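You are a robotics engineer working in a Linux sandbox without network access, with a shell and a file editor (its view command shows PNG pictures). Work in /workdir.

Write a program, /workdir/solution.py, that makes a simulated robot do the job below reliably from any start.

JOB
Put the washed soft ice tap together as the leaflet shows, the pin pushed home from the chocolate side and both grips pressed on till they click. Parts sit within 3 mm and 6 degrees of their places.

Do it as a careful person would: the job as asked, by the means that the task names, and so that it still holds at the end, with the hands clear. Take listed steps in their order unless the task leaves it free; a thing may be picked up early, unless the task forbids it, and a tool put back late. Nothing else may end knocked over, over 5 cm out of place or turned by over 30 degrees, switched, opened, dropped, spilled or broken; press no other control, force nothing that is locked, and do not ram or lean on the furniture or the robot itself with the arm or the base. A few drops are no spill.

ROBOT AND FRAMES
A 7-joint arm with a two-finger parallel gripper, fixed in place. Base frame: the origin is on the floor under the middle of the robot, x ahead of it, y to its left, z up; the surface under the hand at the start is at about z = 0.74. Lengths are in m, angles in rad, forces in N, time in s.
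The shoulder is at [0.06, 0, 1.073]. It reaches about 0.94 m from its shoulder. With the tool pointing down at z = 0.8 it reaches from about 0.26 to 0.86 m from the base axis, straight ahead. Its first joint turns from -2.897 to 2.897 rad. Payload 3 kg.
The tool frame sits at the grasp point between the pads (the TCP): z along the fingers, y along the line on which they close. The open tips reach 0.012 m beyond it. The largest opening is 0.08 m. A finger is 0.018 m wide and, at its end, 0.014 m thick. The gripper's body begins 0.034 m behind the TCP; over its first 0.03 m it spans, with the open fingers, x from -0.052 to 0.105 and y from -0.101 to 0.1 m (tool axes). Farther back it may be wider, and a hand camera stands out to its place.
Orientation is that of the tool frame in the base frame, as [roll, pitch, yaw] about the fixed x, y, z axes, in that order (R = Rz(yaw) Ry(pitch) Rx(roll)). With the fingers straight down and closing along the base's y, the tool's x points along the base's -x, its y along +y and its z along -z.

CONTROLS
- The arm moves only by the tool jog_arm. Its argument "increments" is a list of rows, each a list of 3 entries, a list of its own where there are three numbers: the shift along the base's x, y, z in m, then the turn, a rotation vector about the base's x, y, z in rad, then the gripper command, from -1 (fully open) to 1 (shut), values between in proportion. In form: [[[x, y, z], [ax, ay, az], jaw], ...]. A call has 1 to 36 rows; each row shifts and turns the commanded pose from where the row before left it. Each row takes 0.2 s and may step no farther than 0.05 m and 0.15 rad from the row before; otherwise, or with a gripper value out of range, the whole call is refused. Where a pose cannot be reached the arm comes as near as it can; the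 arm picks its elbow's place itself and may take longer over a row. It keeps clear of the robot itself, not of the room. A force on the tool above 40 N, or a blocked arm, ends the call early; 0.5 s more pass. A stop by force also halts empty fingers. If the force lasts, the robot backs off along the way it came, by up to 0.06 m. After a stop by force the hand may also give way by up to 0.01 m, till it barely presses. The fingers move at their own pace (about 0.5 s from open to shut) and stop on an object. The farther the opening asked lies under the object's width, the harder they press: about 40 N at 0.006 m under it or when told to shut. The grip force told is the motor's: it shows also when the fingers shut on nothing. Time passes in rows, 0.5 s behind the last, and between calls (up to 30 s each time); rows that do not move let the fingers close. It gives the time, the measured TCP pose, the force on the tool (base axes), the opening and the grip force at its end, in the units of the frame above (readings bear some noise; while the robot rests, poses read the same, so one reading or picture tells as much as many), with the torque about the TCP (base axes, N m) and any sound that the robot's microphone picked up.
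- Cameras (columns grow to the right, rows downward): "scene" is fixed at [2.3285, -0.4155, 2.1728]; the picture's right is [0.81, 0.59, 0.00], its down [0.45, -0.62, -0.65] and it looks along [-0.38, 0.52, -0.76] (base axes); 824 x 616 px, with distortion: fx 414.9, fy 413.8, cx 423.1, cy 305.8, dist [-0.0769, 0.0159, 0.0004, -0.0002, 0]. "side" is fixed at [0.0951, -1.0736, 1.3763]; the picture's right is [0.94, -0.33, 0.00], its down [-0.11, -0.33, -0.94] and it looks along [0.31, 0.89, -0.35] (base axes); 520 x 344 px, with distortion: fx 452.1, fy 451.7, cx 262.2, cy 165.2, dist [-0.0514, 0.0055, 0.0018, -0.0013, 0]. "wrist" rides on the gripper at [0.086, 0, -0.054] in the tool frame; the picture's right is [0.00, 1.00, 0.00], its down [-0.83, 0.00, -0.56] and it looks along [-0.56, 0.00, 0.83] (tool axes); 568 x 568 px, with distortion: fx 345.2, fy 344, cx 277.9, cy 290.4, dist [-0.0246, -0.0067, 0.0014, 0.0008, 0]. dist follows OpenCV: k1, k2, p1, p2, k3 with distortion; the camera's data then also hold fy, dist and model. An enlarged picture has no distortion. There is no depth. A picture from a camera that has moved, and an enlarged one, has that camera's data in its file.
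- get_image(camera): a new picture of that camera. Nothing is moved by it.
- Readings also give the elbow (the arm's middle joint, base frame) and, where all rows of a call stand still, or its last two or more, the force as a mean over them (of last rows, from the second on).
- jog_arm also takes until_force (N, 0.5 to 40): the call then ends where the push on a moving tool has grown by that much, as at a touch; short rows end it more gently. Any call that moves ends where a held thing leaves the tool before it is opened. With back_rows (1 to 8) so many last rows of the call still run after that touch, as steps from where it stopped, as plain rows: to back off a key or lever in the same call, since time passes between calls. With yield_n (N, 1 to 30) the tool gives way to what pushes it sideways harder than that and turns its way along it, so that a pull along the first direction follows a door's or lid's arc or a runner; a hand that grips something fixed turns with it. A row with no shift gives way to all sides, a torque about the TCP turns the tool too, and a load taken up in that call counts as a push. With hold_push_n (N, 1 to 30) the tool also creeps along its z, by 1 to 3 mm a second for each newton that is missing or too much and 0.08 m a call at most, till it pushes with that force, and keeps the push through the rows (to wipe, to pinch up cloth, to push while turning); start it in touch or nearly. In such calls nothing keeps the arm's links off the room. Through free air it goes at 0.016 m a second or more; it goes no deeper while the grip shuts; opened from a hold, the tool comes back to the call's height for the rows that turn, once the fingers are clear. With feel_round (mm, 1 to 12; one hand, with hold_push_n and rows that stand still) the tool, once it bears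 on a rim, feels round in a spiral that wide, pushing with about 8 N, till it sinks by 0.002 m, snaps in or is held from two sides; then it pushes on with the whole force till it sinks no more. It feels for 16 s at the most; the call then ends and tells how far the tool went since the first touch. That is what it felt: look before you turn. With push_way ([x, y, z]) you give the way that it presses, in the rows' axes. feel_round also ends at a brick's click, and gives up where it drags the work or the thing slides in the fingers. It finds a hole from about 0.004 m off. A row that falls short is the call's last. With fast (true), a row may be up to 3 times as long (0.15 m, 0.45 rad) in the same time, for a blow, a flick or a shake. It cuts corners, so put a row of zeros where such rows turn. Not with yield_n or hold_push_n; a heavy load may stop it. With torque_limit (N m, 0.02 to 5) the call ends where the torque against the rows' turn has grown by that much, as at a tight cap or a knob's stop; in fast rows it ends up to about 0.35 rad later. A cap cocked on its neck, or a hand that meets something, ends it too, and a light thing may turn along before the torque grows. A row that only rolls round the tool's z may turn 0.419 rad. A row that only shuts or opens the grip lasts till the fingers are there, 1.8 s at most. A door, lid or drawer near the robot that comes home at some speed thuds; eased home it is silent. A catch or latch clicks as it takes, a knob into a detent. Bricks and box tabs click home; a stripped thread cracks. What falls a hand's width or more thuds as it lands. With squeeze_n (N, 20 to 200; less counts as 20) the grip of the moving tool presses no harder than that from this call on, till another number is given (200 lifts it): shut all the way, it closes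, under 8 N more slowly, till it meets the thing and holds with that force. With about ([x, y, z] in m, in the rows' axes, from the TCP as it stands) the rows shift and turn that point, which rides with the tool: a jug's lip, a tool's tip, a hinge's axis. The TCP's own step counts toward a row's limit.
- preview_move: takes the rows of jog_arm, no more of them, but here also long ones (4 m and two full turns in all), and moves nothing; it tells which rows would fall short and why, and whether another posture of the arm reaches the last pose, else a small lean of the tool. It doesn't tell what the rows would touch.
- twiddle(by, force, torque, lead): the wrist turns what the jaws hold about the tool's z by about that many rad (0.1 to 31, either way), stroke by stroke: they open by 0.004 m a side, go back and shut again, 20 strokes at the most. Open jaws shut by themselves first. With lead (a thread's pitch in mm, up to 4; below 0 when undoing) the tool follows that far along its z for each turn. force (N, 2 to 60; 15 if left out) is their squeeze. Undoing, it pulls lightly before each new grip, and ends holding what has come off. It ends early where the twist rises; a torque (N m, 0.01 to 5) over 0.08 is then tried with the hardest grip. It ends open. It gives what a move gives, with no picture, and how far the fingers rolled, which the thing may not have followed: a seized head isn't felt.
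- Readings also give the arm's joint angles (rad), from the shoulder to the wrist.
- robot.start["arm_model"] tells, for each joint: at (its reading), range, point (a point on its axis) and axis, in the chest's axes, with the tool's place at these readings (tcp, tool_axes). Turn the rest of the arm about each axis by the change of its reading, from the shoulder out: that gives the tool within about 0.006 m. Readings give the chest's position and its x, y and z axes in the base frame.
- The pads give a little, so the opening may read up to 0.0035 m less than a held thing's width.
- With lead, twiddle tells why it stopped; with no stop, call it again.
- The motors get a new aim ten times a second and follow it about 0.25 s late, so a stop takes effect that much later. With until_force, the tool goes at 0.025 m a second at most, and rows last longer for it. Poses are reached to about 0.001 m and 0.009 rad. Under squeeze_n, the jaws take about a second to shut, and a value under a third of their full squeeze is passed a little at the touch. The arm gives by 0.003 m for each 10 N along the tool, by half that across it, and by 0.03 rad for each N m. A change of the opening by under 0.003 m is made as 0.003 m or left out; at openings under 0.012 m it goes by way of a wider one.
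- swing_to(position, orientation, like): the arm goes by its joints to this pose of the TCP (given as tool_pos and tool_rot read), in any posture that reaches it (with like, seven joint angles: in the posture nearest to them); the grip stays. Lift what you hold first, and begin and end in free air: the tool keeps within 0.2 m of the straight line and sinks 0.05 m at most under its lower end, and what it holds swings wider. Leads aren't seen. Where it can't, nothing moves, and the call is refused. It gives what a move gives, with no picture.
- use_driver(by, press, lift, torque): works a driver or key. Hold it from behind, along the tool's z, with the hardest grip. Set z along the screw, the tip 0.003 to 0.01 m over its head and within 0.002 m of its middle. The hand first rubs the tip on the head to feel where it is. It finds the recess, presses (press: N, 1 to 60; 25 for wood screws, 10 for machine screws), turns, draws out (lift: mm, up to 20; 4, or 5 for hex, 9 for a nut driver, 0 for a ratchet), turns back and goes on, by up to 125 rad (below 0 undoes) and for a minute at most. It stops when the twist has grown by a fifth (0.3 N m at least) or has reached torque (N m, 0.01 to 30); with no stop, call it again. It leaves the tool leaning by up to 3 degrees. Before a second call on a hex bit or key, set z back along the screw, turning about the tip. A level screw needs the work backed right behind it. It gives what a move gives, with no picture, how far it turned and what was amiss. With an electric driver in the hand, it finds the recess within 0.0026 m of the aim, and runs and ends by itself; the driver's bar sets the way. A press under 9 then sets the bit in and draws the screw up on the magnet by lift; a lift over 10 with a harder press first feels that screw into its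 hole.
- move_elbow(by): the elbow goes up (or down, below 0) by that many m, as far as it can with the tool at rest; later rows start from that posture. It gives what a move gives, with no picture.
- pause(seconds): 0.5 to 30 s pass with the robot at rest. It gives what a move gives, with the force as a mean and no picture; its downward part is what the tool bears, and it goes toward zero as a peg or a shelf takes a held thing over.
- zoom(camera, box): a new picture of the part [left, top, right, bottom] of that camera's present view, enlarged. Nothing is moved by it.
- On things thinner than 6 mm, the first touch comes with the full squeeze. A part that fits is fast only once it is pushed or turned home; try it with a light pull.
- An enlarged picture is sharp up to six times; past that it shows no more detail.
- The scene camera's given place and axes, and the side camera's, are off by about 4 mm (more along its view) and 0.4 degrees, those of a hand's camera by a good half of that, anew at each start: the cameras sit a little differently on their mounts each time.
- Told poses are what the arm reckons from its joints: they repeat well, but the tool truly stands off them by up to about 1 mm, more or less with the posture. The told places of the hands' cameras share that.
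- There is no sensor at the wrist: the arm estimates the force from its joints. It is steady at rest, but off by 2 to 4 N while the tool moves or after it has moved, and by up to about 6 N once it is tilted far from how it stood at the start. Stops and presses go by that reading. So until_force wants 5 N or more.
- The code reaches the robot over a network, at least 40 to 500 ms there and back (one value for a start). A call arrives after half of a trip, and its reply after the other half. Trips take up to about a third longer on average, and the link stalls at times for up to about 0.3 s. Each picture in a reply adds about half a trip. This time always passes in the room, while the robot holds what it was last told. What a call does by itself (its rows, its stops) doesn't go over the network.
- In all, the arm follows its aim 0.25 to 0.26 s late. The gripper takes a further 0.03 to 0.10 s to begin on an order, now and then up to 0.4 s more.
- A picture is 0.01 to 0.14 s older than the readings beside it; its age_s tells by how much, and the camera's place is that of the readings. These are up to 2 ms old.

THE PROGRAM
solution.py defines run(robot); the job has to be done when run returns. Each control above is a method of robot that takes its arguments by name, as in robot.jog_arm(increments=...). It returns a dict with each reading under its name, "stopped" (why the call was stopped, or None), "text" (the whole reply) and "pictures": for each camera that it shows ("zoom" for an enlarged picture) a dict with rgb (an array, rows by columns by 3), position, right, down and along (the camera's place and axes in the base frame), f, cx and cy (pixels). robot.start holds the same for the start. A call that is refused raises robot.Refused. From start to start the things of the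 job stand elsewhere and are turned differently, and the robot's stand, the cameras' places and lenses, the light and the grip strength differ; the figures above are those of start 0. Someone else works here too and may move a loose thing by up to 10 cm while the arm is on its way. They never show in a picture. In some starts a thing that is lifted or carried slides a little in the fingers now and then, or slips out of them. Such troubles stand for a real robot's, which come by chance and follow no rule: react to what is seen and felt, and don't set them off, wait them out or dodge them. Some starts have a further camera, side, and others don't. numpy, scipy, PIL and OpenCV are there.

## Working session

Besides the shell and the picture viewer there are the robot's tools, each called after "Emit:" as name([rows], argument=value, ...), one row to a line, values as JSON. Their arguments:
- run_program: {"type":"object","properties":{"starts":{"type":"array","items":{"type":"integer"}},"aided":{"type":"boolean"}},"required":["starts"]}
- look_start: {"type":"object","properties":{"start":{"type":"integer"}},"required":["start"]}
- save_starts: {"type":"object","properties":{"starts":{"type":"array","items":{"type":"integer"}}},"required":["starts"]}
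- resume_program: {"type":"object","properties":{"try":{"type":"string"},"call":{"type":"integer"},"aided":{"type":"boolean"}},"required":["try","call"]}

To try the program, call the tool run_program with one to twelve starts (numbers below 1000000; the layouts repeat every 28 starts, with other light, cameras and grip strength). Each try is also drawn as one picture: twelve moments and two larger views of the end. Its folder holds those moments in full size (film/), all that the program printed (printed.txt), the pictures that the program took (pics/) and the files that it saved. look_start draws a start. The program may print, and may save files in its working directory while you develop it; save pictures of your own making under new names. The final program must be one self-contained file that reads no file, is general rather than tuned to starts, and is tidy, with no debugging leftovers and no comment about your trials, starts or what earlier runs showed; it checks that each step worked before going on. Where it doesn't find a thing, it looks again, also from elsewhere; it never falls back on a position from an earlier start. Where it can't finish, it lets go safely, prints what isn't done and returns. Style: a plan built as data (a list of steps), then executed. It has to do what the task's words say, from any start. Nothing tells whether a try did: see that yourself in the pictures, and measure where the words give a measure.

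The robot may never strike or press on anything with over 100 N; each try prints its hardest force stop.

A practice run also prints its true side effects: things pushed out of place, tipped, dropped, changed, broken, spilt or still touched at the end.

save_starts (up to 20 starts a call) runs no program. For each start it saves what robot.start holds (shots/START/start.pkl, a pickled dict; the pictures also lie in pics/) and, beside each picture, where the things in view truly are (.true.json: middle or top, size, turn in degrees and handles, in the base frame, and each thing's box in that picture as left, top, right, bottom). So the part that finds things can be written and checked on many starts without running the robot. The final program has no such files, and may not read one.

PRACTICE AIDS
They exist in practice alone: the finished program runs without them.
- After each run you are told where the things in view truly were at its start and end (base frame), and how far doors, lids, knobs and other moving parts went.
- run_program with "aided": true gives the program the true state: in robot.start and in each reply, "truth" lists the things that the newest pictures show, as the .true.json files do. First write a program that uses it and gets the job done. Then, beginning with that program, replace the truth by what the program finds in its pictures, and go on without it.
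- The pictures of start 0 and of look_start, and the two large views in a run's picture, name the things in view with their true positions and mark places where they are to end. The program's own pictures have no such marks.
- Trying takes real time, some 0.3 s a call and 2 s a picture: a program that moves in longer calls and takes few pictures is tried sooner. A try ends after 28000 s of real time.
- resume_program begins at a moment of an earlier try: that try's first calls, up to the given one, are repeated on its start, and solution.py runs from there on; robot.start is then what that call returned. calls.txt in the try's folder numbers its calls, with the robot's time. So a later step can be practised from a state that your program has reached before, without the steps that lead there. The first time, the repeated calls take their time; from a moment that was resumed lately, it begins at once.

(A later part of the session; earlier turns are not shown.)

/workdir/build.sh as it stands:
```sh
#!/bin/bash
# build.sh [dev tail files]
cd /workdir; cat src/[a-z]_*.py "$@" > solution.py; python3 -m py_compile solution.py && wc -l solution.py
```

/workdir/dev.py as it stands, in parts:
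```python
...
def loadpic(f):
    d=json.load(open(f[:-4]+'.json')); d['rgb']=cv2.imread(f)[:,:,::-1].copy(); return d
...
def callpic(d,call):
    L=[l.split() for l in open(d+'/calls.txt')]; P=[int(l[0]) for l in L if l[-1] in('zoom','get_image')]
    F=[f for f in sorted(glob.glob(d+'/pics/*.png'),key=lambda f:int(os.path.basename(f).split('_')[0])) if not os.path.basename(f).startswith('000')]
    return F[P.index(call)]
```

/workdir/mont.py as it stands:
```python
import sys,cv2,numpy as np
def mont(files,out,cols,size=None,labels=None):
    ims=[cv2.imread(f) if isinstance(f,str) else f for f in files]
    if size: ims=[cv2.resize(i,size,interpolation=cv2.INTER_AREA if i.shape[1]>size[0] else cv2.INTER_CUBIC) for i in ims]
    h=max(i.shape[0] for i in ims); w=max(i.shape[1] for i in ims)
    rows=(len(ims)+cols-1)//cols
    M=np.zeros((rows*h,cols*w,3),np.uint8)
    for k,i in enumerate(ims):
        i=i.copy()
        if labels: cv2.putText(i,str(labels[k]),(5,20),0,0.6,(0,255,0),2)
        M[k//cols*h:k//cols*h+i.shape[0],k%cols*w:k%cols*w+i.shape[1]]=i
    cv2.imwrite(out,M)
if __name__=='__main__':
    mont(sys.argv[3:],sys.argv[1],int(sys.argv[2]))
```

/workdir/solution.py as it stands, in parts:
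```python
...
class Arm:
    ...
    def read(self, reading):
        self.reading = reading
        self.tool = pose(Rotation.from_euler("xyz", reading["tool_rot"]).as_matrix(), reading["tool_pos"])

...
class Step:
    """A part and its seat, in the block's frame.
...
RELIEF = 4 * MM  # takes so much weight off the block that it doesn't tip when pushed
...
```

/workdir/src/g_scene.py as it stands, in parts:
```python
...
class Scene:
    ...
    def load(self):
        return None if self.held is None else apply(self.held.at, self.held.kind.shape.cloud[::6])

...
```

```bash
cd /workdir
cp -r src /tmp/src_bak9; ./build.sh; awk 'length>120' solution.py; python3 - <<'E'
import ast,re,collections
s=open('/workdir/solution.py').read(); t=ast.parse(s)
names=collections.Counter(re.findall(r'[A-Za-z_]\w*',s))
for n in ast.walk(t):
    if isinstance(n,(ast.FunctionDef,ast.ClassDef)) and names[n.name]<2: print('unused',n.name)
    if isinstance(n,ast.Name) and isinstance(n.ctx,ast.Store) and names[n.id]<2: print('unused',n.id)
    if isinstance(n,ast.alias) and names[(n.asname or n.name).split('.')[0]]<2: print('unused',n.name)
    if isinstance(n,ast.Attribute) and isinstance(n.ctx,ast.Store) and names[n.attr]<2: print('unused',n.attr)
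    if isinstance(n,ast.FunctionDef):
        loads={m.id for m in ast.walk(n) if isinstance(m,ast.Name) and isinstance(m.ctx,ast.Load)}
        for m in ast.walk(n):
            if isinstance(m,ast.Name) and isinstance(m.ctx,ast.Store) and m.id not in loads and m.id!='_': print('local',n.name,m.id)
            if isinstance(m,ast.arg) and m.arg not in loads and m.arg!='self': print('arg',n.name,m.arg)
E
./build.sh tail_spy.py tail_dev.py
```

```text
2370 solution.py
2455 solution.py
```

Emit:
run_program(starts=[100,101,102,103,104,105,106,107,108,109,110,111], aided=true)

```text
start 100: the program ran to its end; ended at 1008 s after 456 calls; force stops 0; side effects: none; picture: runs/034_start100/film.png
truly, at the start (base frame, m): soft ice tap block middle [0.699, 0.321, 0.8], turned -10.0 degrees; draw valve middle [0.651, 0.572, 0.789], turned -72.0 degrees; vanilla lever middle [0.497, 0.223, 0.748], turned -35.0 degrees; draw valve middle [0.593, 0.464, 0.789], turned -92.0 degrees; chocolate lever middle [0.607, 0.085, 0.789], turned -103.0 degrees; pivot pin middle [0.535, 0.064, 0.762], turned -81.0 degrees; lever grip middle [0.554, 0.52, 0.764], turned 102.0 degrees; lever grip middle [0.563, 0.567, 0.764], turned 2.0 degrees; lever board middle [0.578, 0.076, 0.752], turned -81.0 degrees
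truly, at the end (base frame, m): soft ice tap block middle [0.665, 0.319, 0.8], turned -33.0 degrees; draw valve middle [0.648, 0.345, 0.827], turned 155.0 degrees; vanilla lever middle [0.639, 0.33, 0.877], turned -33.0 degrees; draw valve middle [0.695, 0.314, 0.827], turned 96.0 degrees; chocolate lever middle [0.686, 0.299, 0.877], turned -33.0 degrees; pivot pin middle [0.66, 0.297, 0.848], turned -33.0 degrees; lever grip middle [0.631, 0.317, 0.92], turned 99.0 degrees; lever grip middle [0.677, 0.286, 0.92], turned -4.0 degrees; soft ice tap leaflet middle [0.926, 0.295, 0.873], turned -85.0 degrees; valve board middle [0.588, 0.512, 0.751], turned -93.0 degrees; lever board middle [0.578, 0.076, 0.752], turned -81.0 degrees
drop a valve into the vanilla bore: a move ended early: the held thing left the tool; the commanded pose is now the measured one
slide the chocolate lever onto its valve: a move ended early: the held thing left the tool; the commanded pose is now the measured one
slide the chocolate lever onto its valve: lifting the chocolate lever was stopped in row 10: the held thing left the tool; the commanded pose is now the measured one
calls 454 cpu 138 real 1026

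start 101: the program ran to its end; ended at 569 s after 251 calls; force stops 0; side effects: none; picture: runs/034_start101/film.png
truly, at the start (base frame, m): soft ice tap block middle [0.389, 0.584, 0.8], turned -167.0 degrees; draw valve middle [0.254, 0.67, 0.789], turned 137.0 degrees; vanilla lever middle [0.511, 0.489, 0.789], turned -91.0 degrees; draw valve middle [0.083, 0.66, 0.752], turned 136.0 degrees; chocolate lever middle [0.556, 0.425, 0.789], turned -78.0 degrees; pivot pin middle [0.482, 0.368, 0.762], turned -45.0 degrees; lever grip middle [0.106, 0.801, 0.754], turned -130.0 degrees; lever grip middle [0.163, 0.589, 0.754], turned 169.0 degrees
truly, at the end (base frame, m): soft ice tap block middle [0.389, 0.584, 0.8], turned -167.0 degrees; draw valve middle [0.419, 0.579, 0.827], turned 159.0 degrees; vanilla lever middle [0.415, 0.596, 0.877], turned -167.0 degrees; draw valve middle [0.365, 0.566, 0.827], turned -9.0 degrees; chocolate lever middle [0.36, 0.583, 0.877], turned -167.0 degrees; pivot pin middle [0.376, 0.604, 0.848], turned -167.0 degrees; lever grip middle [0.411, 0.612, 0.92], turned -91.0 degrees; lever grip middle [0.357, 0.599, 0.92], turned 25.0 degrees; soft ice tap leaflet middle [0.549, 0.794, 0.873], turned -43.0 degrees; lever board middle [0.509, 0.403, 0.752], turned -45.0 degrees; valve board middle [0.198, 0.714, 0.751], turned -45.0 degrees
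calls 250 cpu 80 real 659

start 102: the program ran to its end; ended at 651 s after 305 calls; force stops 0; side effects: none; picture: runs/034_start102/film.png
truly, at the start (base frame, m): soft ice tap block middle [0.409, 0.722, 0.8], turned 116.0 degrees; draw valve middle [0.097, 0.847, 0.752], turned -135.0 degrees; vanilla lever middle [0.509, 0.546, 0.789], turned 84.0 degrees; draw valve middle [0.082, 0.728, 0.752], turned -45.0 degrees; chocolate lever middle [0.412, 0.545, 0.779], turned 49.0 degrees; pivot pin middle [0.479, 0.436, 0.762], turned -52.0 degrees; lever grip middle [0.183, 0.719, 0.764], turned -70.0 degrees; lever grip middle [0.201, 0.772, 0.764], turned 94.0 degrees
truly, at the end (base frame, m): soft ice tap block middle [0.408, 0.687, 0.8], turned 137.0 degrees; draw valve middle [0.379, 0.697, 0.827], turned 151.0 degrees; vanilla lever middle [0.432, 0.671, 0.877], turned 137.0 degrees; draw valve middle [0.419, 0.659, 0.827], turned -145.0 degrees; chocolate lever middle [0.39, 0.71, 0.877], turned 137.0 degrees; pivot pin middle [0.417, 0.708, 0.848], turned 137.0 degrees; lever grip middle [0.401, 0.722, 0.92], turned -91.0 degrees; lever grip middle [0.443, 0.683, 0.92], turned 78.0 degrees; soft ice tap leaflet middle [0.55, 0.887, 0.873], turned -49.0 degrees; lever board middle [0.511, 0.468, 0.752], turned -52.0 degrees; valve board middle [0.198, 0.785, 0.751], turned -45.0 degrees
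drop a valve into the chocolate bore: a move ended early: the held thing left the tool; the commanded pose is now the measured one
calls 305 cpu 91 real 710

start 103: the program ran to its end; ended at 690 s after 329 calls; force stops 0; side effects: none; picture: runs/034_start103/film.png
truly, at the start (base frame, m): soft ice tap block middle [0.65, 0.214, 0.8], turned -166.0 degrees; draw valve middle [0.593, 0.411, 0.789], turned 25.0 degrees; vanilla lever middle [0.607, -0.088, 0.789], turned -111.0 degrees; draw valve middle [0.663, 0.407, 0.789], turned -62.0 degrees; chocolate lever middle [0.582, 0.11, 0.756], turned 85.0 degrees; pivot pin middle [0.551, -0.031, 0.762], turned -90.0 degrees; lever grip middle [0.588, 0.572, 0.752], turned 177.0 degrees; lever grip middle [0.526, 0.439, 0.764], turned 160.0 degrees; valve board middle [0.595, 0.415, 0.751], turned -90.0 degrees
truly, at the end (base frame, m): soft ice tap block middle [0.65, 0.214, 0.8], turned -166.0 degrees; draw valve middle [0.681, 0.209, 0.827], turned 70.0 degrees; vanilla lever middle [0.676, 0.226, 0.877], turned -166.0 degrees; draw valve middle [0.627, 0.195, 0.827], turned -6.0 degrees; chocolate lever middle [0.622, 0.212, 0.877], turned -166.0 degrees; pivot pin middle [0.637, 0.233, 0.848], turned -166.0 degrees; lever grip middle [0.618, 0.228, 0.92], turned -64.0 degrees; lever grip middle [0.672, 0.242, 0.92], turned -95.0 degrees; soft ice tap leaflet middle [0.912, 0.223, 0.873], turned -84.0 degrees; valve board middle [0.595, 0.415, 0.751], turned -90.0 degrees; lever board middle [0.595, -0.025, 0.752], turned -90.0 degrees
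slide the chocolate lever onto its valve: lifting the chocolate lever was stopped in row 12: the held thing left the tool; the commanded pose is now the measured one
push the pin home from the chocolate side: lifting the pin was stopped in row 9: the held thing left the tool; the commanded pose is now the measured one
calls 329 cpu 101 real 756

start 104: the program ran to its end; ended at 479 s after 212 calls; force stops 0; side effects: none; picture: runs/034_start104/film.png
truly, at the start (base frame, m): soft ice tap block middle [0.394, 0.542, 0.8], turned -120.0 degrees; draw valve middle [0.246, 0.573, 0.752], turned 142.0 degrees; vanilla lever middle [0.594, 0.471, 0.789], turned -49.0 degrees; draw valve middle [0.329, 0.671, 0.789], turned 145.0 degrees; chocolate lever middle [0.637, 0.413, 0.789], turned -56.0 degrees; pivot pin middle [0.556, 0.362, 0.762], turned -50.0 degrees; lever grip middle [0.365, 0.723, 0.764], turned -43.0 degrees; lever grip middle [0.222, 0.689, 0.764], turned -158.0 degrees; valve board middle [0.268, 0.714, 0.751], turned -45.0 degrees
truly, at the end (base frame, m): soft ice tap block middle [0.394, 0.542, 0.8], turned -120.0 degrees; draw valve middle [0.391, 0.512, 0.827], turned 9.0 degrees; vanilla lever middle [0.403, 0.569, 0.877], turned -120.0 degrees; draw valve middle [0.419, 0.56, 0.827], turned -137.0 degrees; chocolate lever middle [0.374, 0.521, 0.877], turned -120.0 degrees; pivot pin middle [0.37, 0.546, 0.848], turned -120.0 degrees; lever grip middle [0.36, 0.529, 0.92], turned -61.0 degrees; lever grip middle [0.389, 0.577, 0.92], turned -119.0 degrees; valve board middle [0.268, 0.714, 0.751], turned -45.0 degrees; lever board middle [0.587, 0.395, 0.752], turned -50.0 degrees; soft ice tap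 leaflet middle [0.609, 0.815, 0.873], turned -49.0 degrees
calls 212 cpu 58 real 559

start 105: the program ran to its end; ended at 705 s after 334 calls; force stops 0; side effects: none; picture: runs/034_start105/film.png
truly, at the start (base frame, m): soft ice tap block middle [0.623, 0.087, 0.8], turned -16.0 degrees; draw valve middle [0.602, 0.345, 0.789], turned 37.0 degrees; vanilla lever middle [0.604, -0.113, 0.789], turned 4.0 degrees; draw valve middle [0.554, 0.244, 0.789], turned -151.0 degrees; chocolate lever middle [0.667, -0.164, 0.789], turned -130.0 degrees; pivot pin middle [0.544, -0.143, 0.762], turned -82.0 degrees; lever grip middle [0.585, 0.294, 0.764], turned 87.0 degrees; lever grip middle [0.69, 0.311, 0.752], turned 92.0 degrees; valve board middle [0.595, 0.315, 0.751], turned -90.0 degrees
truly, at the end (base frame, m): soft ice tap block middle [0.623, 0.087, 0.8], turned -16.0 degrees; draw valve middle [0.654, 0.091, 0.827], turned 39.0 degrees; vanilla lever middle [0.594, 0.089, 0.877], turned -17.0 degrees; draw valve middle [0.6, 0.107, 0.827], turned -107.0 degrees; chocolate lever middle [0.648, 0.074, 0.877], turned -16.0 degrees; pivot pin middle [0.624, 0.064, 0.848], turned -16.0 degrees; lever grip middle [0.589, 0.074, 0.92], turned 31.0 degrees; lever grip middle [0.643, 0.058, 0.92], turned 157.0 degrees; lever board middle [0.587, -0.131, 0.752], turned -82.0 degrees; soft ice tap leaflet middle [0.904, 0.107, 0.873], turned -82.0 degrees; valve board middle [0.595, 0.315, 0.751], turned -90.0 degrees
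slide the vanilla lever onto its valve: a move ended early: the held thing left the tool; the commanded pose is now the measured one
push the pin home from the chocolate side: a move ended early: the held thing left the tool; the commanded pose is now the measured one
calls 334 cpu 103 real 770

start 106: the program ran to its end; ended at 509 s after 236 calls; force stops 0; side effects: none; picture: runs/034_start106/film.png
truly, at the start (base frame, m): soft ice tap block middle [0.607, 0.193, 0.8], turned -63.0 degrees; draw valve middle [0.623, 0.53, 0.752], turned -1.0 degrees; vanilla lever middle [0.612, 0.045, 0.789], turned -47.0 degrees; draw valve middle [0.712, 0.441, 0.752], turned -91.0 degrees; chocolate lever middle [0.611, -0.044, 0.789], turned -69.0 degrees; pivot pin middle [0.551, -0.032, 0.762], turned -85.0 degrees; lever grip middle [0.662, 0.383, 0.764], turned -89.0 degrees; lever grip middle [0.569, 0.483, 0.764], turned 42.0 degrees
truly, at the end (base frame, m): soft ice tap block middle [0.607, 0.193, 0.8], turned -63.0 degrees; draw valve middle [0.631, 0.173, 0.827], turned 22.0 degrees; vanilla lever middle [0.589, 0.215, 0.877], turned -63.0 degrees; draw valve middle [0.605, 0.223, 0.827], turned -87.0 degrees; chocolate lever middle [0.615, 0.166, 0.877], turned -63.0 degrees; pivot pin middle [0.592, 0.176, 0.849], turned -63.0 degrees; lever grip middle [0.601, 0.159, 0.92], turned -102.0 degrees; lever grip middle [0.575, 0.208, 0.92], turned -21.0 degrees; valve board middle [0.59, 0.409, 0.751], turned -91.0 degrees; lever board middle [0.595, -0.023, 0.752], turned -84.0 degrees; soft ice tap leaflet middle [0.906, 0.192, 0.873], turned -99.0 degrees
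calls 236 cpu 62 real 572

start 107: the program ran to its end; ended at 571 s after 284 calls; force stops 0; side effects: none; picture: runs/034_start107/film.png
truly, at the start (base frame, m): soft ice tap block middle [0.415, 0.597, 0.8], turned 154.0 degrees; draw valve middle [0.152, 0.693, 0.789], turned 31.0 degrees; vanilla lever middle [0.492, 0.436, 0.789], turned 70.0 degrees; draw valve middle [0.261, 0.727, 0.789], turned -95.0 degrees; chocolate lever middle [0.509, 0.479, 0.789], turned 43.0 degrees; pivot pin middle [0.482, 0.368, 0.762], turned -45.0 degrees; lever grip middle [0.21, 0.803, 0.764], turned -17.0 degrees; lever grip middle [0.169, 0.643, 0.764], turned 119.0 degrees; lever board middle [0.509, 0.403, 0.752], turned -45.0 degrees
truly, at the end (base frame, m): soft ice tap block middle [0.415, 0.597, 0.8], turned 154.0 degrees; draw valve middle [0.434, 0.574, 0.827], turned 43.0 degrees; vanilla lever middle [0.442, 0.589, 0.877], turned 153.0 degrees; draw valve middle [0.384, 0.598, 0.827], turned -81.0 degrees; chocolate lever middle [0.392, 0.614, 0.877], turned 153.0 degrees; pivot pin middle [0.417, 0.62, 0.849], turned 154.0 degrees; lever grip middle [0.399, 0.628, 0.92], turned 109.0 degrees; lever grip middle [0.449, 0.604, 0.92], turned -97.0 degrees; soft ice tap leaflet middle [0.548, 0.787, 0.873], turned -51.0 degrees; lever board middle [0.509, 0.404, 0.752], turned -45.0 degrees; valve board middle [0.185, 0.73, 0.751], turned -65.0 degrees
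slide the vanilla lever onto its valve: a move ended early: the held thing left the tool; the commanded pose is now the measured one
calls 284 cpu 82 real 658

start 108: the program ran to its end; ended at 472 s after 215 calls; force stops 0; side effects: none; picture: runs/034_start108/film.png
truly, at the start (base frame, m): soft ice tap block middle [0.28, 0.66, 0.8], turned -175.0 degrees; draw valve middle [-0.019, 0.736, 0.752], turned -44.0 degrees; vanilla lever middle [0.493, 0.519, 0.789], turned -145.0 degrees; draw valve middle [0.194, 0.821, 0.789], turned 14.0 degrees; chocolate lever middle [0.414, 0.597, 0.779], turned -59.0 degrees; pivot pin middle [0.423, 0.428, 0.762], turned -44.0 degrees; lever grip middle [0.123, 0.692, 0.764], turned 30.0 degrees; lever grip middle [0.167, 0.731, 0.764], turned -134.0 degrees; lever board middle [0.449, 0.464, 0.752], turned -44.0 degrees
truly, at the end (base frame, m): soft ice tap block middle [0.28, 0.66, 0.8], turned -175.0 degrees; draw valve middle [0.253, 0.646, 0.827], turned 117.0 degrees; vanilla lever middle [0.308, 0.668, 0.877], turned -175.0 degrees; draw valve middle [0.31, 0.65, 0.827], turned -1.0 degrees; chocolate lever middle [0.251, 0.663, 0.877], turned -175.0 degrees; pivot pin middle [0.27, 0.681, 0.848], turned -175.0 degrees; lever grip middle [0.306, 0.684, 0.92], turned 164.0 degrees; lever grip middle [0.25, 0.679, 0.92], turned 63.0 degrees; soft ice tap leaflet middle [0.457, 0.878, 0.873], turned -50.0 degrees; valve board middle [0.127, 0.785, 0.751], turned -45.0 degrees; lever board middle [0.45, 0.464, 0.752], turned -44.0 degrees
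calls 214 cpu 69 real 592

start 109: the program ran to its end; ended at 581 s after 275 calls; force stops 0; side effects: none; picture: runs/034_start109/film.png
truly, at the start (base frame, m): soft ice tap block middle [0.32, 0.614, 0.8], turned -159.0 degrees; draw valve middle [0.123, 0.687, 0.752], turned 136.0 degrees; vanilla lever middle [0.488, 0.494, 0.789], turned 61.0 degrees; draw valve middle [0.197, 0.79, 0.789], turned -26.0 degrees; chocolate lever middle [0.551, 0.513, 0.789], turned 164.0 degrees; pivot pin middle [0.491, 0.43, 0.762], turned -38.0 degrees; lever grip middle [0.122, 0.77, 0.764], turned 23.0 degrees; lever grip middle [0.163, 0.834, 0.764], turned 175.0 degrees; lever board middle [0.514, 0.469, 0.752], turned -38.0 degrees
truly, at the end (base frame, m): soft ice tap block middle [0.32, 0.614, 0.8], turned -159.0 degrees; draw valve middle [0.298, 0.592, 0.827], turned -77.0 degrees; vanilla lever middle [0.344, 0.629, 0.877], turned -158.0 degrees; draw valve middle [0.351, 0.613, 0.827], turned 47.0 degrees; chocolate lever middle [0.291, 0.608, 0.877], turned -159.0 degrees; pivot pin middle [0.305, 0.631, 0.848], turned -159.0 degrees; lever grip middle [0.338, 0.643, 0.92], turned 5.0 degrees; lever grip middle [0.286, 0.623, 0.92], turned 78.0 degrees; lever board middle [0.514, 0.469, 0.752], turned -38.0 degrees; valve board middle [0.198, 0.785, 0.751], turned -45.0 degrees; soft ice tap leaflet middle [0.526, 0.889, 0.873], turned -44.0 degrees
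slide the vanilla lever onto its valve: lifting the vanilla lever was stopped in row 9: the held thing left the tool; the commanded pose is now the measured one
calls 275 cpu 76 real 638

start 110: the program ran to its end; ended at 720 s after 353 calls; force stops 0; side effects: none; picture: runs/034_start110/film.png
truly, at the start (base frame, m): soft ice tap block middle [0.658, 0.144, 0.8], turned 58.0 degrees; draw valve middle [0.712, 0.396, 0.752], turned 92.0 degrees; vanilla lever middle [0.626, -0.009, 0.789], turned 162.0 degrees; draw valve middle [0.63, 0.482, 0.752], turned 2.0 degrees; chocolate lever middle [0.668, -0.097, 0.789], turned -2.0 degrees; pivot pin middle [0.551, -0.081, 0.762], turned -90.0 degrees; lever grip middle [0.471, 0.23, 0.752], turned -53.0 degrees; lever grip middle [0.552, 0.415, 0.764], turned -137.0 degrees; valve board middle [0.595, 0.365, 0.751], turned -90.0 degrees
truly, at the end (base frame, m): soft ice tap block middle [0.587, 0.164, 0.8], turned 52.0 degrees; draw valve middle [0.595, 0.194, 0.827], turned 57.0 degrees; vanilla lever middle [0.574, 0.139, 0.877], turned 52.0 degrees; draw valve middle [0.56, 0.15, 0.827], turned 99.0 degrees; chocolate lever middle [0.608, 0.182, 0.877], turned 52.0 degrees; pivot pin middle [0.608, 0.157, 0.848], turned 52.0 degrees; lever grip middle [0.621, 0.173, 0.92], turned 30.0 degrees; lever grip middle [0.586, 0.13, 0.92], turned -135.0 degrees; valve board middle [0.595, 0.365, 0.751], turned -90.0 degrees; lever board middle [0.595, -0.075, 0.752], turned -90.0 degrees; soft ice tap leaflet middle [0.916, 0.213, 0.873], turned -94.0 degrees
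drop a valve into the vanilla bore: the tap block is no longer where it was
drop a valve into the chocolate bore: the valve is no longer where it was
calls 352 cpu 117 real 851

start 111: the program ran to its end; ended at 1338 s after 586 calls; force stops 0; side effects: none; picture: runs/034_start111/film.png
truly, at the start (base frame, m): soft ice tap block middle [0.619, 0.324, 0.8], turned -68.0 degrees; draw valve middle [0.64, 0.526, 0.789], turned -55.0 degrees; vanilla lever middle [0.659, 0.027, 0.789], turned -13.0 degrees; draw valve middle [0.707, 0.55, 0.752], turned -96.0 degrees; chocolate lever middle [0.575, 0.218, 0.748], turned 139.0 degrees; pivot pin middle [0.545, 0.073, 0.762], turned -91.0 degrees; lever grip middle [0.496, 0.529, 0.752], turned 91.0 degrees; lever grip middle [0.559, 0.492, 0.764], turned -86.0 degrees
truly, at the end (base frame, m): soft ice tap block middle [0.522, 0.364, 0.8], turned -169.0 degrees; draw valve middle [0.552, 0.357, 0.827], turned -180.0 degrees; vanilla lever middle [0.548, 0.374, 0.877], turned -169.0 degrees; draw valve middle [0.497, 0.346, 0.827], turned 90.0 degrees; chocolate lever middle [0.493, 0.364, 0.877], turned -169.0 degrees; pivot pin middle [0.51, 0.384, 0.848], turned -169.0 degrees; lever grip middle [0.491, 0.38, 0.92], turned 144.0 degrees; lever grip middle [0.545, 0.39, 0.92], turned 34.0 degrees; valve board middle [0.592, 0.529, 0.751], turned -86.0 degrees; lever board middle [0.589, 0.078, 0.752], turned -91.0 degrees; soft ice tap leaflet middle [0.93, 0.318, 0.873], turned -94.0 degrees
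drop a valve into the chocolate bore: lifting the valve was stopped in row 10: the held thing left the tool; the commanded pose is now the measured one
slide the chocolate lever onto its valve: a move ended early: the held thing left the tool; the commanded pose is now the measured one
slide the chocolate lever onto its valve: the tap block is no longer where it was
push the pin home from the chocolate side: the vanilla lever isn't in its seat
calls 586 cpu 204 real 1384
```

```bash
cd /workdir; grep -v "^   [0-9]" runs/034_start111/log.txt | grep -v "^  fit recognise\|^EXAMINE\|examine ->\|check_hold\|miss ->\|^FIND_P\|^SEARCH_F\|^MEASURE" | cut -c1-150 | awk '/PICK slide the vanilla/{f=1} f' | head -90
```

```text
PICK slide the vanilla lever onto its valve cpu77
GRASP grasp z[ 0. -0. -1.] p[ 0.  0. 50.] c0.0 reach z[ 0.  0. -1.] c0.1 o30 cpu77
  fit grasp q0.95 at[659.3  26.1 789.2] tilt0 d[-0.3 -0.   0.4][ 0.3 -0.  -0.1] true[-0.3  0.9 -0.2]
PUT slide the vanilla lever onto its valve cpu77
  fit check_block q0.74 at[618.5 323.5 800.6] tilt0 d[-0.2 -0.2 -0.1][-0. -0.  0.] true[ 0.5  0.5 -0.6]
INSERT slide the vanilla lever onto its valve 0.0 0.022 cpu78
PRESS slide the vanilla lever onto its valve 0.0 cpu78
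  press -> -0.4
IS_HOME slide the vanilla lever onto its valve cpu78
  fit check_block q0.88 at[618.6 323.8 800.7] tilt0 d[0.1 0.3 0.1][-0.   0.   0.1] true[ 0.4  0.2 -0.7]
  fit is_home q0.89 at[602.9 347.7 877.6] tilt0 d[-0.1 -0.  -0.1][-0.4 -0.   0.2] true[ 0.1  0.3 -0.6]
  is_home -> True
PICK slide the chocolate lever onto its valve cpu78
GRASP grasp z[-0.87  0.   -0.5 ] p[10.  0. 53.] c0.8 reach z[ 0.53 -0.07 -0.84] c0.5 o34 askew cpu81
  fit grasp q0.89 at[574.5 218.1 748.5] tilt93 d[-0.7  0.1 -0.2][ 0.1 -0.1  0.1] true[ 0.5 -0.1 -0.5]
PUT slide the chocolate lever onto its valve cpu83
TROUBLE in put: a move ended early: the held thing left the tool; the commanded pose is now the measured one
RECOVER cpu84
SURVEY cpu84
PICK slide the chocolate lever onto its valve cpu110
GRASP grasp z[-0.71  0.   -0.71] p[ 8.  0. 55.] c0.7 reach z[-0.1  -0.73 -0.68] c1.0 o34 askew cpu112
  fit grasp q0.86 at[402.2 377.4 747.8] tilt92 d[-0.3  0.1 -0.3][ 0.1  0.  -0. ] true[-0.2 -0.4  0.2]
PUT slide the chocolate lever onto its valve cpu114
SET_DOWN 0.02 cpu116
PICK slide the chocolate lever onto its valve cpu117
GRASP grasp z[ 0.87  0.   -0.5 ] p[-10.   0.  53.] c0.8 reach z[ 0.09  0.53 -0.84] c0.5 o28 cpu118
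  fit grasp q0.87 at[359.  436.1 747.9] tilt92 d[ 0.1 -0.1 -0.1][-0.   0.1  0. ] true[-0.  -0.1  0.1]
PUT slide the chocolate lever onto its valve cpu118
SET_DOWN 0.02 cpu119
PICK slide the chocolate lever onto its valve cpu120
GRASP grasp z[ 0. -0. -1.] p[ 0.  0. 50.] c0.0 reach z[-0.  0. -1.] c0.0 o30 cpu120
  fit grasp q0.92 at[365.8 441.8 778.6] tilt0 d[-0.2  0.5 -0.3][-0.1 -0.1  0.1] true[ 0.2 -0.8  0.4]
PUT slide the chocolate lever onto its valve cpu120
  fit check_block q0.23 at[516.6 339.5 799.7] tilt0 d[ 2.9 -4.4 -0. ][-0.   0.  -4.7] true[ 4.4 22.5  0.3]
TROUBLE in put: the tap block is no longer where it was
RECOVER cpu121
SURVEY cpu121
LOOK_ABOUT cpu148
LOOK_ABOUT cpu158
PUT slide the chocolate lever onto its valve cpu166
  fit check_block q0.78 at[521.8 364.1 800.5] tilt0 d[-0.4  0.1  0.2][ 0.   0.  -0.1] true[ 0.2 -0.1 -0.5]
PUT slide the chocolate lever onto its valve cpu167
  fit check_block q0.85 at[521.8 364.2 800.3] tilt0 d[ 0.1  0.1 -0.2][-0.  0. -0.] true[ 0.2 -0.2 -0.3]
INSERT slide the chocolate lever onto its valve 0.0 0.022 cpu167
PRESS slide the chocolate lever onto its valve 0.0 cpu167
  press -> 0.3
IS_HOME slide the chocolate lever onto its valve cpu167
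  fit check_block q0.89 at[521.8 364.1 800.6] tilt0 d[-0.  -0.2  0.4][-0. -0.  0.] true[ 0.2 -0.1 -0.6]
  fit is_home q0.77 at[493.9 363.5 877.7] tilt0 d[ 0.6 -0.6  0. ][ 0.3 -0.1 -0.1] true[ 0.1 -0.5 -0.7]
  is_home -> True
IS_HOME slide the vanilla lever onto its valve cpu167
  fit check_block q0.88 at[522.1 364.1 800.6] tilt0 d[ 0.3  0.  -0. ][ 0. -0.  0.] true[-0.1 -0.1 -0.6]
  fit is_home q0.41 at[546.7 383.2 877.5] tilt1 d[-1.7  8.2 -0.1][-0.   1.2 -0.3] true[ -54.7  131.8 -124.5]
  fit check_block q0.89 at[522.  364.  800.4] tilt0 d[-0.1 -0.1 -0.2][ 0.   0.  -0.1] true[-0.   0.  -0.4]
  fit is_home q0.35 at[548.3 375.3 877.3] tilt2 d[-0.1  0.4 -0.2][-1.8 -0.3  0.5] true[ -56.3  139.7 -124.3]
  fit check_block q0.87 at[522.1 364.  800.5] tilt0 d[0.  0.1 0. ][ 0. -0.  0.] true[-0.1 -0.  -0.5]
  fit is_home q0.33 at[548.5 374.7 876.8] tilt0 d[ 0.1 -0.3 -0.7][-0.5 -0.   0.6] true[ -56.5  140.3 -123.8]
TROUBLE in is_home: the vanilla lever isn't in its seat
RECOVER cpu170
SURVEY cpu170
PICK slide the vanilla lever onto its valve cpu192
GRASP grasp z[ 0.87  0.   -0.5 ] p[-10.   0.  53.] c0.8 reach z[ 0.69  0.02 -0.73] c0.7 o28 cpu192
  fit grasp q0.93 at[492.3 515.3 753.3] tilt103 d[ 0.2 -0.2 -0.2][-0.   0.1 -0. ] true[-0.3 -0.3 -0.3]
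PUT slide the vanilla lever onto its valve cpu193
SET_DOWN 0.02 cpu194
PICK slide the vanilla lever onto its valve cpu195
GRASP grasp z[ 0. -0. -1.] p[ 0.  0. 50.] c0.0 reach z[-0. -0. -1.] c0.0 o30 cpu195
  fit grasp q0.95 at[358.2 446.2 778.6] tilt0 d[-0.3 -0.1 -0.2][0.  0.1 0. ] true[-0.2 -0.2  0.4]
PUT slide the vanilla lever onto its valve cpu195
  fit check_block q0.77 at[522.  364.  799.6] tilt0 d[-0.   0.2 -0.3][-0. -0.  0.] true[ 0.  -0.   0.4]
INSERT slide the vanilla lever onto its valve 0.0 0.022 cpu196
PRESS slide the vanilla lever onto its valve 0.0 cpu196
  press -> 0.4
IS_HOME slide the vanilla lever onto its valve cpu196
  fit check_block q0.92 at[521.8 363.8 800.1] tilt0 d[-0.2 -0.2  0.4][-0. -0.  0.] true[ 0.2  0.2 -0.1]
  fit is_home q0.88 at[548.  374.7 877.1] tilt0 d[-0.1 -0.6 -0. ][ 0.1  0.1 -0.1] true[ 0.   0.3 -0.1]
  is_home -> True
IS_HOME slide the chocolate lever onto its valve cpu196
  fit check_block q0.90 at[521.7 364.  799.8] tilt0 d[-0.1  0.2 -0.2][-0.  0. -0.] true[0.3 0.  0.2]
  fit is_home q0.81 at[493.9 363.5 876.7] tilt0 d[ 0.7 -0.5 -0.2][-0.  0.  0.] true[ 0.1 -0.5  0.3]
  is_home -> True
PICK push the pin home from the chocolate side cpu196
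GRASP grasp z[1. 0. 0.] p[ -4.   0. -16.] c0.6 reach z[ 0.  0. -1.] c0.1 o34 cpu197
  fit grasp q0.91 at[544.6  73.3 761.9] tilt90 d[-0.   0.3  0.3][ 0.3  0.  -0.2] true[ 0.4 -0.3  0.1]
PUT push the pin home from the chocolate side cpu197
INSERT push the pin home from the chocolate side 0.0 0.026 cpu199
PRESS push the pin home from the chocolate side 0.0 cpu199
  press -> -0.4
IS_HOME push the pin home from the chocolate side cpu199
  fit check_block q0.88 at[522.1 363.9 800. ] tilt0 d[ 0.4 -0.1  0.2][ 0. -0. -0.] true[-0.1  0.1  0. ]
```

View /workdir/runs/034_start111/film.png

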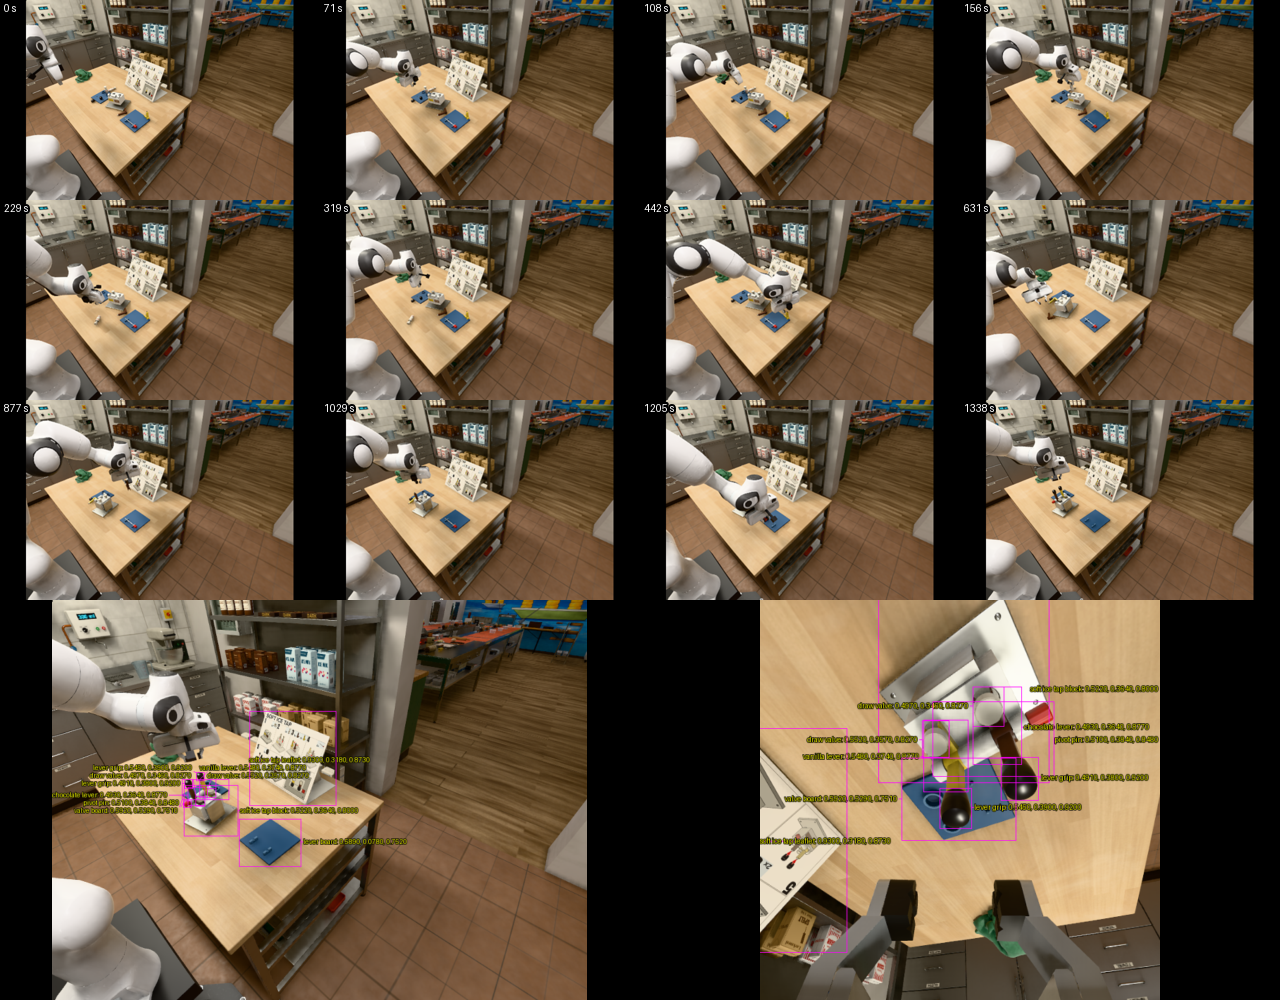

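```bash
cd /workdir; awk '/PICK slide the chocolate/{f++} f>=1' runs/034_start111/log.txt | grep -v "fit recognise\|^EXAMINE\|examine ->" | cut -c1-130 | head -32; python3 - <<'E'
import pickle,numpy as np
E=pickle.load(open('/workdir/runs/034_start111/examined.pkl','rb')); last=None
for n,e in E.items():
    b=[(t['centre'],t.get('turn_deg',t.get('turn'))) for t in e['truth'] or [] if 'block' in t['name']]
    at=[a for k,a in e['things'] if k=='tap block'][0]
    s=(str(b),tuple((at[:2,3]*200).round()))
    if b and s!=last: print(n,b,(at[:2,3]*1000).round(),np.degrees(np.arctan2(at[1,0],at[0,0])).round()); last=s
E
awk '/SET_DOWN/{f++} f>=4' runs/034_start111/log.txt | grep -n "" | grep -B14 -A8 "q0.23" | cut -c1-130
```

```text
PICK slide the chocolate lever onto its valve cpu78
GRASP grasp z[-0.87  0.   -0.5 ] p[10.  0. 53.] c0.8 reach z[ 0.53 -0.07 -0.84] c0.5 o34 askew cpu81
   204 491s jog_a 1  p[592.4 303.2 958.8] F[ 0.6  2.1 -0.2] w34.5 g0  
   205 494s swing 0  p[509.8 218.9 903.2] F[1.6 2.1 0.3] w34.5 g0  
   206 496s swing 0  p[510.7 219.  812.9] F[0.8 1.9 0.4] w34.5 g0  
  fit grasp q0.89 at[574.5 218.1 748.5] tilt93 d[-0.7  0.1 -0.2][ 0.1 -0.1  0.1] true[ 0.5 -0.1 -0.5]
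   208 499s jog_a 9 {'until_force': 10} p[528.7 216.6 782.8] F[0.3 2.  0.6] w34.5 g0  
   209 504s jog_a 20 {'until_force': 8} p[545.1 214.7 757.7] F[0.7 2.4 0.4] w34.5 g0  
   210 505s jog_a 1  p[546.  212.1 758.2] F[ 2.1 -2.7  1. ] w11.7 g37  
   211 508s jog_a 12 {'until_force': 15} p[544.3 214.6 802.5] F[ 3.   0.5 -8.6] w11.4 g37  
  fit check_hold q0.34 at[570.1 227.1 793. ] tilt93 d[ 0.2 -0.3  0.2][-0.  -0.3 -0.2] true[  2.9  -2.1 -10. ]
  fit check_hold q0.44 at[570.4 227.3 795.3] tilt99 d[ 0.5 -0.1  2.5][-0.9 -6.8  0.1] true[  2.6  -2.3 -12.3]
PUT slide the chocolate lever onto its valve cpu83
   213 514s swing 0  p[466.3 194.9 912.5] F[ 5.9  0.9 -0.8] w11.4 g37  
   214 517s swing 0  p[378.2 349.3 837.5] F[1.2 2.1 0.5] w0.0 g25 the held thing left the tool; the commanded pose is now the meas
TROUBLE in put: a move ended early: the held thing left the tool; the commanded pose is now the measured one
RECOVER cpu84
   215 522s swing 0  p[ 447.1  424.8 1122. ] F[ 0.3  0.7 -1.1] w0.0 g25  
SURVEY cpu84
   217 523s jog_a 1  p[ 447.1  424.9 1122. ] F[ 0.2  0.9 -0.9] w14.1 g0  
   218 525s swing 0  p[ 526.6  336.4 1122.4] F[0.5 1.3 0.4] w14.1 g0  
   220 529s swing 0  p[ 336.8  503.6 1122.2] F[-0.4  0.8  0. ] w14.1 g0  
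   222 533s swing 0  p[ 620.1  131.8 1121.6] F[ 0.4 -0.7  0.9] w14.1 g0  
MEASURE_BLOCK cpu88
   224 539s swing 0  p[514.7 345.  977.7] F[ 0.4  1.8 -0.8] w14.1 g0  
   226 543s swing 0  p[465.6 392.5 962. ] F[0.5 0.4 0. ] w14.1 g0  
   228 549s swing 0  p[540.6 316.5 972.9] F[ 0.8  1.4 -0.2] w14.1 g0  
   230 551s swing 0  p[513.5 248.3 944.6] F[1.  1.7 0.1] w14.1 g0  
   232 554s swing 0  p[513.1 343.9 977.6] F[1.1 1.  0.1] w14.1 g0  
   234 560s swing 0  p[565.   53.9 899.3] F[ 1.1  0.5 -0.2] w14.1 g0  
   236 567s swing 0  p[518.5  84.9 899.7] F[ 1.2  0.6 -0.4] w14.1 g0  
   238 573s swing 0  p[539.1 471.9 989.8] F[-0.4  1.   0.2] w14.1 g0  
17 [([0.619, 0.324, 0.8], None)] [619. 324.] -68.0
233 [([0.514, 0.343, 0.8], None)] [514. 344.] -154.0
277 [([0.521, 0.362, 0.8], None)] [514. 344.] -154.0
331 [([0.522, 0.364, 0.8], None)] [522. 364.] -169.0
11:  examine -> chocolate lever
12:PICK slide the chocolate lever onto its valve cpu120
13:GRASP grasp z[ 0. -0. -1.] p[ 0.  0. 50.] c0.0 reach z[-0.  0. -1.] c0.0 o30 cpu120
14:   302 725s jog_a 1  p[370.9 410.4 899.1] F[0.9 0.8 0. ] w30.0 g0  
15:   303 727s swing 0  p[355.3 453.3 866.1] F[1.5 1.  0.5] w30.0 g0  
16:  fit grasp q0.92 at[365.8 441.8 778.6] tilt0 d[-0.2  0.5 -0.3][-0.1 -0.1  0.1] true[ 0.2 -0.8  0.4]
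17:   305 730s jog_a 9 {'until_force': 10} p[355.4 453.4 830.6] F[0.9 0.9 0.6] w30.0 g0  
18:   306 734s jog_a 20 {'until_force': 8} p[355.4 453.8 800.7] F[ 0.6  1.  -0.5] w30.0 g0  
19:   307 736s jog_a 1  p[355.4 453.8 800.7] F[ 0.7  0.9 -0.3] w13.5 g37  
20:   308 739s jog_a 12 {'until_force': 15} p[355.3 453.5 845.3] F[ 1.6  0.8 -1.2] w13.5 g37  
21:  fit check_hold q0.92 at[365.7 441.7 823.2] tilt0 d[-0.1  0.  -0. ][-0.2 -0.1 -0. ] true[ 0.3 -0.7  0.8]
22:  fit check_hold q0.92 at[365.3 442.  823. ] tilt1 d[-0.4  0.4 -0.2][-0.6 -0.5 -0. ] true[ 0.7 -1.   1. ]
23:PUT slide the chocolate lever onto its valve cpu120
24:   310 741s swing 0  p[445.6 412.  900.1] F[-11.5   3.6  -0.6] w14.1 g37  
25:  fit check_block q0.23 at[516.6 339.5 799.7] tilt0 d[ 2.9 -4.4 -0. ][-0.   0.  -4.7] true[ 4.4 22.5  0.3]
26:TROUBLE in put: the tap block is no longer where it was
27:RECOVER cpu121
28:   312 745s swing 0  p[ 453.3  420.  1121.4] F[0.2 0.5 0. ] w13.5 g37  
29:SURVEY cpu121
30:   314 747s swing 0  p[ 518.1  348.4 1121.4] F[ 0.8  0.4 -0.9] w13.5 g37  
31:   316 750s swing 0  p[ 328.2  508.8 1121.3] F[ 0.9  0.5 -0.4] w13.5 g37  
32:   318 753s swing 0  p[ 617.7  138.7 1121.1] F[ 1.6  1.1 -0.9] w13.5 g37  
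33:MEASURE_BLOCK cpu125
--
180:  examine -> None
181:EXAMINE grip [  2. 256. 753.] cpu163
182:   410 947s swing 0  p[283.8 390.4 990.3] F[ 0.9  1.7 -1.5] w13.5 g38  
183:   411 949s swing 0  p[ -0.3 261.1 903.1] F[ 1.2  1.8 -0.8] w13.5 g37  
184:  fit recognise q0.69 at[ 11.9 237.8 753.1] tilt102 d[-11.3 -21.2   0.6][  9.    9.8 -86.6] true[485.1 327.2  -1.1]
185:  fit recognise q0.80 at[ 14.  237.7 752.5] tilt86 d[ -9.2 -21.3  -0. ][ 3.  -3.  90.4] true[483.  327.3  -0.5]
186:  fit recognise q0.82 at[ 13.9 237.5 752.5] tilt85 d[-0.1 -0.2 -0. ][1.1 0.  0. ] true[483.1 327.5  -0.5]
187:   413 955s swing 0  p[  2.2 355.1 939.7] F[ 1.   0.1 -1.5] w13.5 g38  
188:  fit recognise q0.69 at[ 10.5 237.8 753.1] tilt102 d[-0.6 -0.2 -0. ][  1.9  -0.1 -11.1] true[486.5 327.2  -1.1]
189:  fit recognise q0.63 at[ 10.9 238.  753.5] tilt104 d[-3.   0.5  1. ][  0.2 -29.8 175.6] true[486.1 327.   -1.5]
190:  fit recognise q0.59 at[ 11.  238.  753.5] tilt104 d[ 0.1  0.  -0.1][-0.1  0.2 -0.4] true[486.  327.   -1.5]
191:  examine -> None
192:EXAMINE grip [ 46. 264. 763.] cpu166
193:   415 958s swing 0  p[ 46.6 362.9 940.6] F[ 0.7  1.2 -0.6] w13.5 g37  
194:  fit recognise q0.23 at[ 52.9 263.7 753. ] tilt80 d[  0.7 -12.3  -9.6][1.3 9.9 0.5] true[444.1 301.3  -1. ]
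195:  examine -> None
196:PUT slide the chocolate lever onto its valve cpu166
197:   417 963s swing 0  p[477.6 446.4 901. ] F[ 1.9  0.8 -0.9] w13.5 g37  
198:  fit check_block q0.78 at[521.8 364.1 800.5] tilt0 d[-0.4  0.1  0.2][ 0.   0.  -0.1] true[ 0.2 -0.1 -0.5]
199:  fit check_hold q0.33 at[481.1 431.3 879.3] tilt1 d[0.2 0.4 0.1][ 0.4 -0.1  0.1] true[-1.1  4.7 -3.3]
200:  fit check_hold q0.94 at[479.5 437.2 875.6] tilt12 d[-1.4  6.2 -3.5][11.3  2.1  0. ] true[ 0.5 -1.2  0.4]
201:PUT slide the chocolate lever onto its valve cpu167
202:   420 966s swing 0  p[477.9 444.8 902.4] F[ 0.8  0.7 -1.1] w13.5 g37  
```

```bash
cd /workdir; awk '/PICK slide the chocolate/{f++} f==2' runs/034_start111/log.txt | grep -v "fit recognise\|^EXAMINE\|examine ->" | cut -c1-150 | head -24; cat > t65.py <<'E'
from dev import *
import sys
d=sys.argv[1]; ims=[]
for c in map(int,sys.argv[2:]):
    p=callpic(d,c); p=loadpic(p) if isinstance(p,str) else p
    im=cv2.resize(p['rgb'][::-1,::-1,::-1],(480,480)); cv2.putText(im,str(c),(5,470),0,0.8,(0,0,255),2); ims.append(im)
while len(ims)%3: ims.append(ims[0]*0)
cv2.imwrite('v/c.png',np.vstack([np.hstack(ims[k:k+3]) for k in range(0,len(ims),3)]))
E
grep -A6 "def callpic" dev.py
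```

```text
PICK slide the chocolate lever onto its valve cpu110
GRASP grasp z[-0.71  0.   -0.71] p[ 8.  0. 55.] c0.7 reach z[-0.1  -0.73 -0.68] c1.0 o34 askew cpu112
   262 628s jog_a 1  p[463.8 375.9 957.1] F[ 1.2  1.8 -0.2] w33.9 g0  
   263 631s swing 0  p[407.  456.5 839.8] F[-0.1  1.8  0.8] w33.9 g0  
   264 633s swing 0  p[407.  456.9 800.1] F[ 0.5  1.1 -1.4] w33.9 g0  
  fit grasp q0.86 at[402.2 377.4 747.8] tilt92 d[-0.3  0.1 -0.3][ 0.1  0.  -0. ] true[-0.2 -0.4  0.2]
   266 636s jog_a 9 {'until_force': 10} p[403.3 431.  775.5] F[0.2 0.1 1.3] w33.9 g0  
   267 640s jog_a 20 {'until_force': 8} p[400.5 409.6 755.8] F[ 0.5  2.1 -0.7] w33.9 g0  
   268 642s jog_a 1  p[400.1 409.7 756. ] F[-1.6  1.9  0.4] w11.1 g36  
   269 645s jog_a 12 {'until_force': 15} p[400.8 408.7 800. ] F[ 2.2  0.5 -9.9] w11.1 g37  
  fit check_hold q0.33 at[412.9 379.3 790.9] tilt91 d[ 0.2  0.5 -0.7][ 1.2 -0.2  0.1] true[-0.9 -1.3 -8.9]
  fit check_hold q0.72 at[412.1 377.7 779.8] tilt73 d[ -0.6  -1.1 -11.8][19.3 -2.5 -0.3] true[-0.1  0.3  2.2]
PUT slide the chocolate lever onto its valve cpu114
   271 648s swing 0  p[399.7 410.2 891.8] F[-2.8  4.2 -2.7] w11.4 g37  
   272 652s swing 0  p[344.  427.3 842.5] F[ 0.9  1.4 -0.5] w11.1 g37  
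  fit check_hold q0.10 at[360.4 436.7 808.6] tilt0 d[ 0.1  0.1 -0. ][ 0.2 -0.  -0. ] true[-0.4 20.3 11.4]
  fit check_hold q0.24 at[361.2 455.5 822. ] tilt32 d[ 0.9 18.9 13.3][32.4 -1.7  0.1] true[-1.2  1.5 -2. ]
SET_DOWN 0.02 cpu116
   274 656s jog_a 8 {'until_force': 8} p[344.3 427.1 820.7] F[0.6 2.  0.6] w11.1 g37  
   275 661s jog_a 20 {'until_force': 6} p[343.6 427.3 806.6] F[ 2.2  1.  -1.1] w11.1 g37  
   276 662s jog_a 1  p[343.5 427.3 806.6] F[ 2.2  1.  -0.7] w20.1 g0  
   277 665s jog_a 9  p[342.9 407.9 847.3] F[ 0.   2.  -0.2] w20.1 g0  
   278 668s swing 0  p[386.6 425.6 899.5] F[1.  1.8 0.1] w20.1 g0  
   280 674s swing 0  p[331.7 436.6 899.2] F[ 0.9  2.4 -0.3] w20.1 g0  
def callpic(d,call):
    L=[l.split() for l in open(d+'/calls.txt')]; P=[int(l[0]) for l in L if l[-1] in('zoom','get_image')]
    F=[f for f in sorted(glob.glob(d+'/pics/*.png'),key=lambda f:int(os.path.basename(f).split('_')[0])) if not os.path.basename(f).startswith('000')]
    return F[P.index(call)]
```

```bash
cd /workdir; sed -n 205,216p runs/034_start111/calls.txt | tr '\n' ';'; python3 t65.py runs/034_start111 207 212 265 270 273 311
```

```text
205 494.4 s swing_to;206 496.0 s swing_to;207 496.3 s zoom;208 499.1 s jog_arm;209 503.9 s jog_arm;210 505.1 s jog_arm;211 508.3 s jog_arm;212 508.6 s zoom;213 514.1 s swing_to;214 517.1 s swing_to;215 521.6 s swing_to;216 521.9 s get_image;
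```

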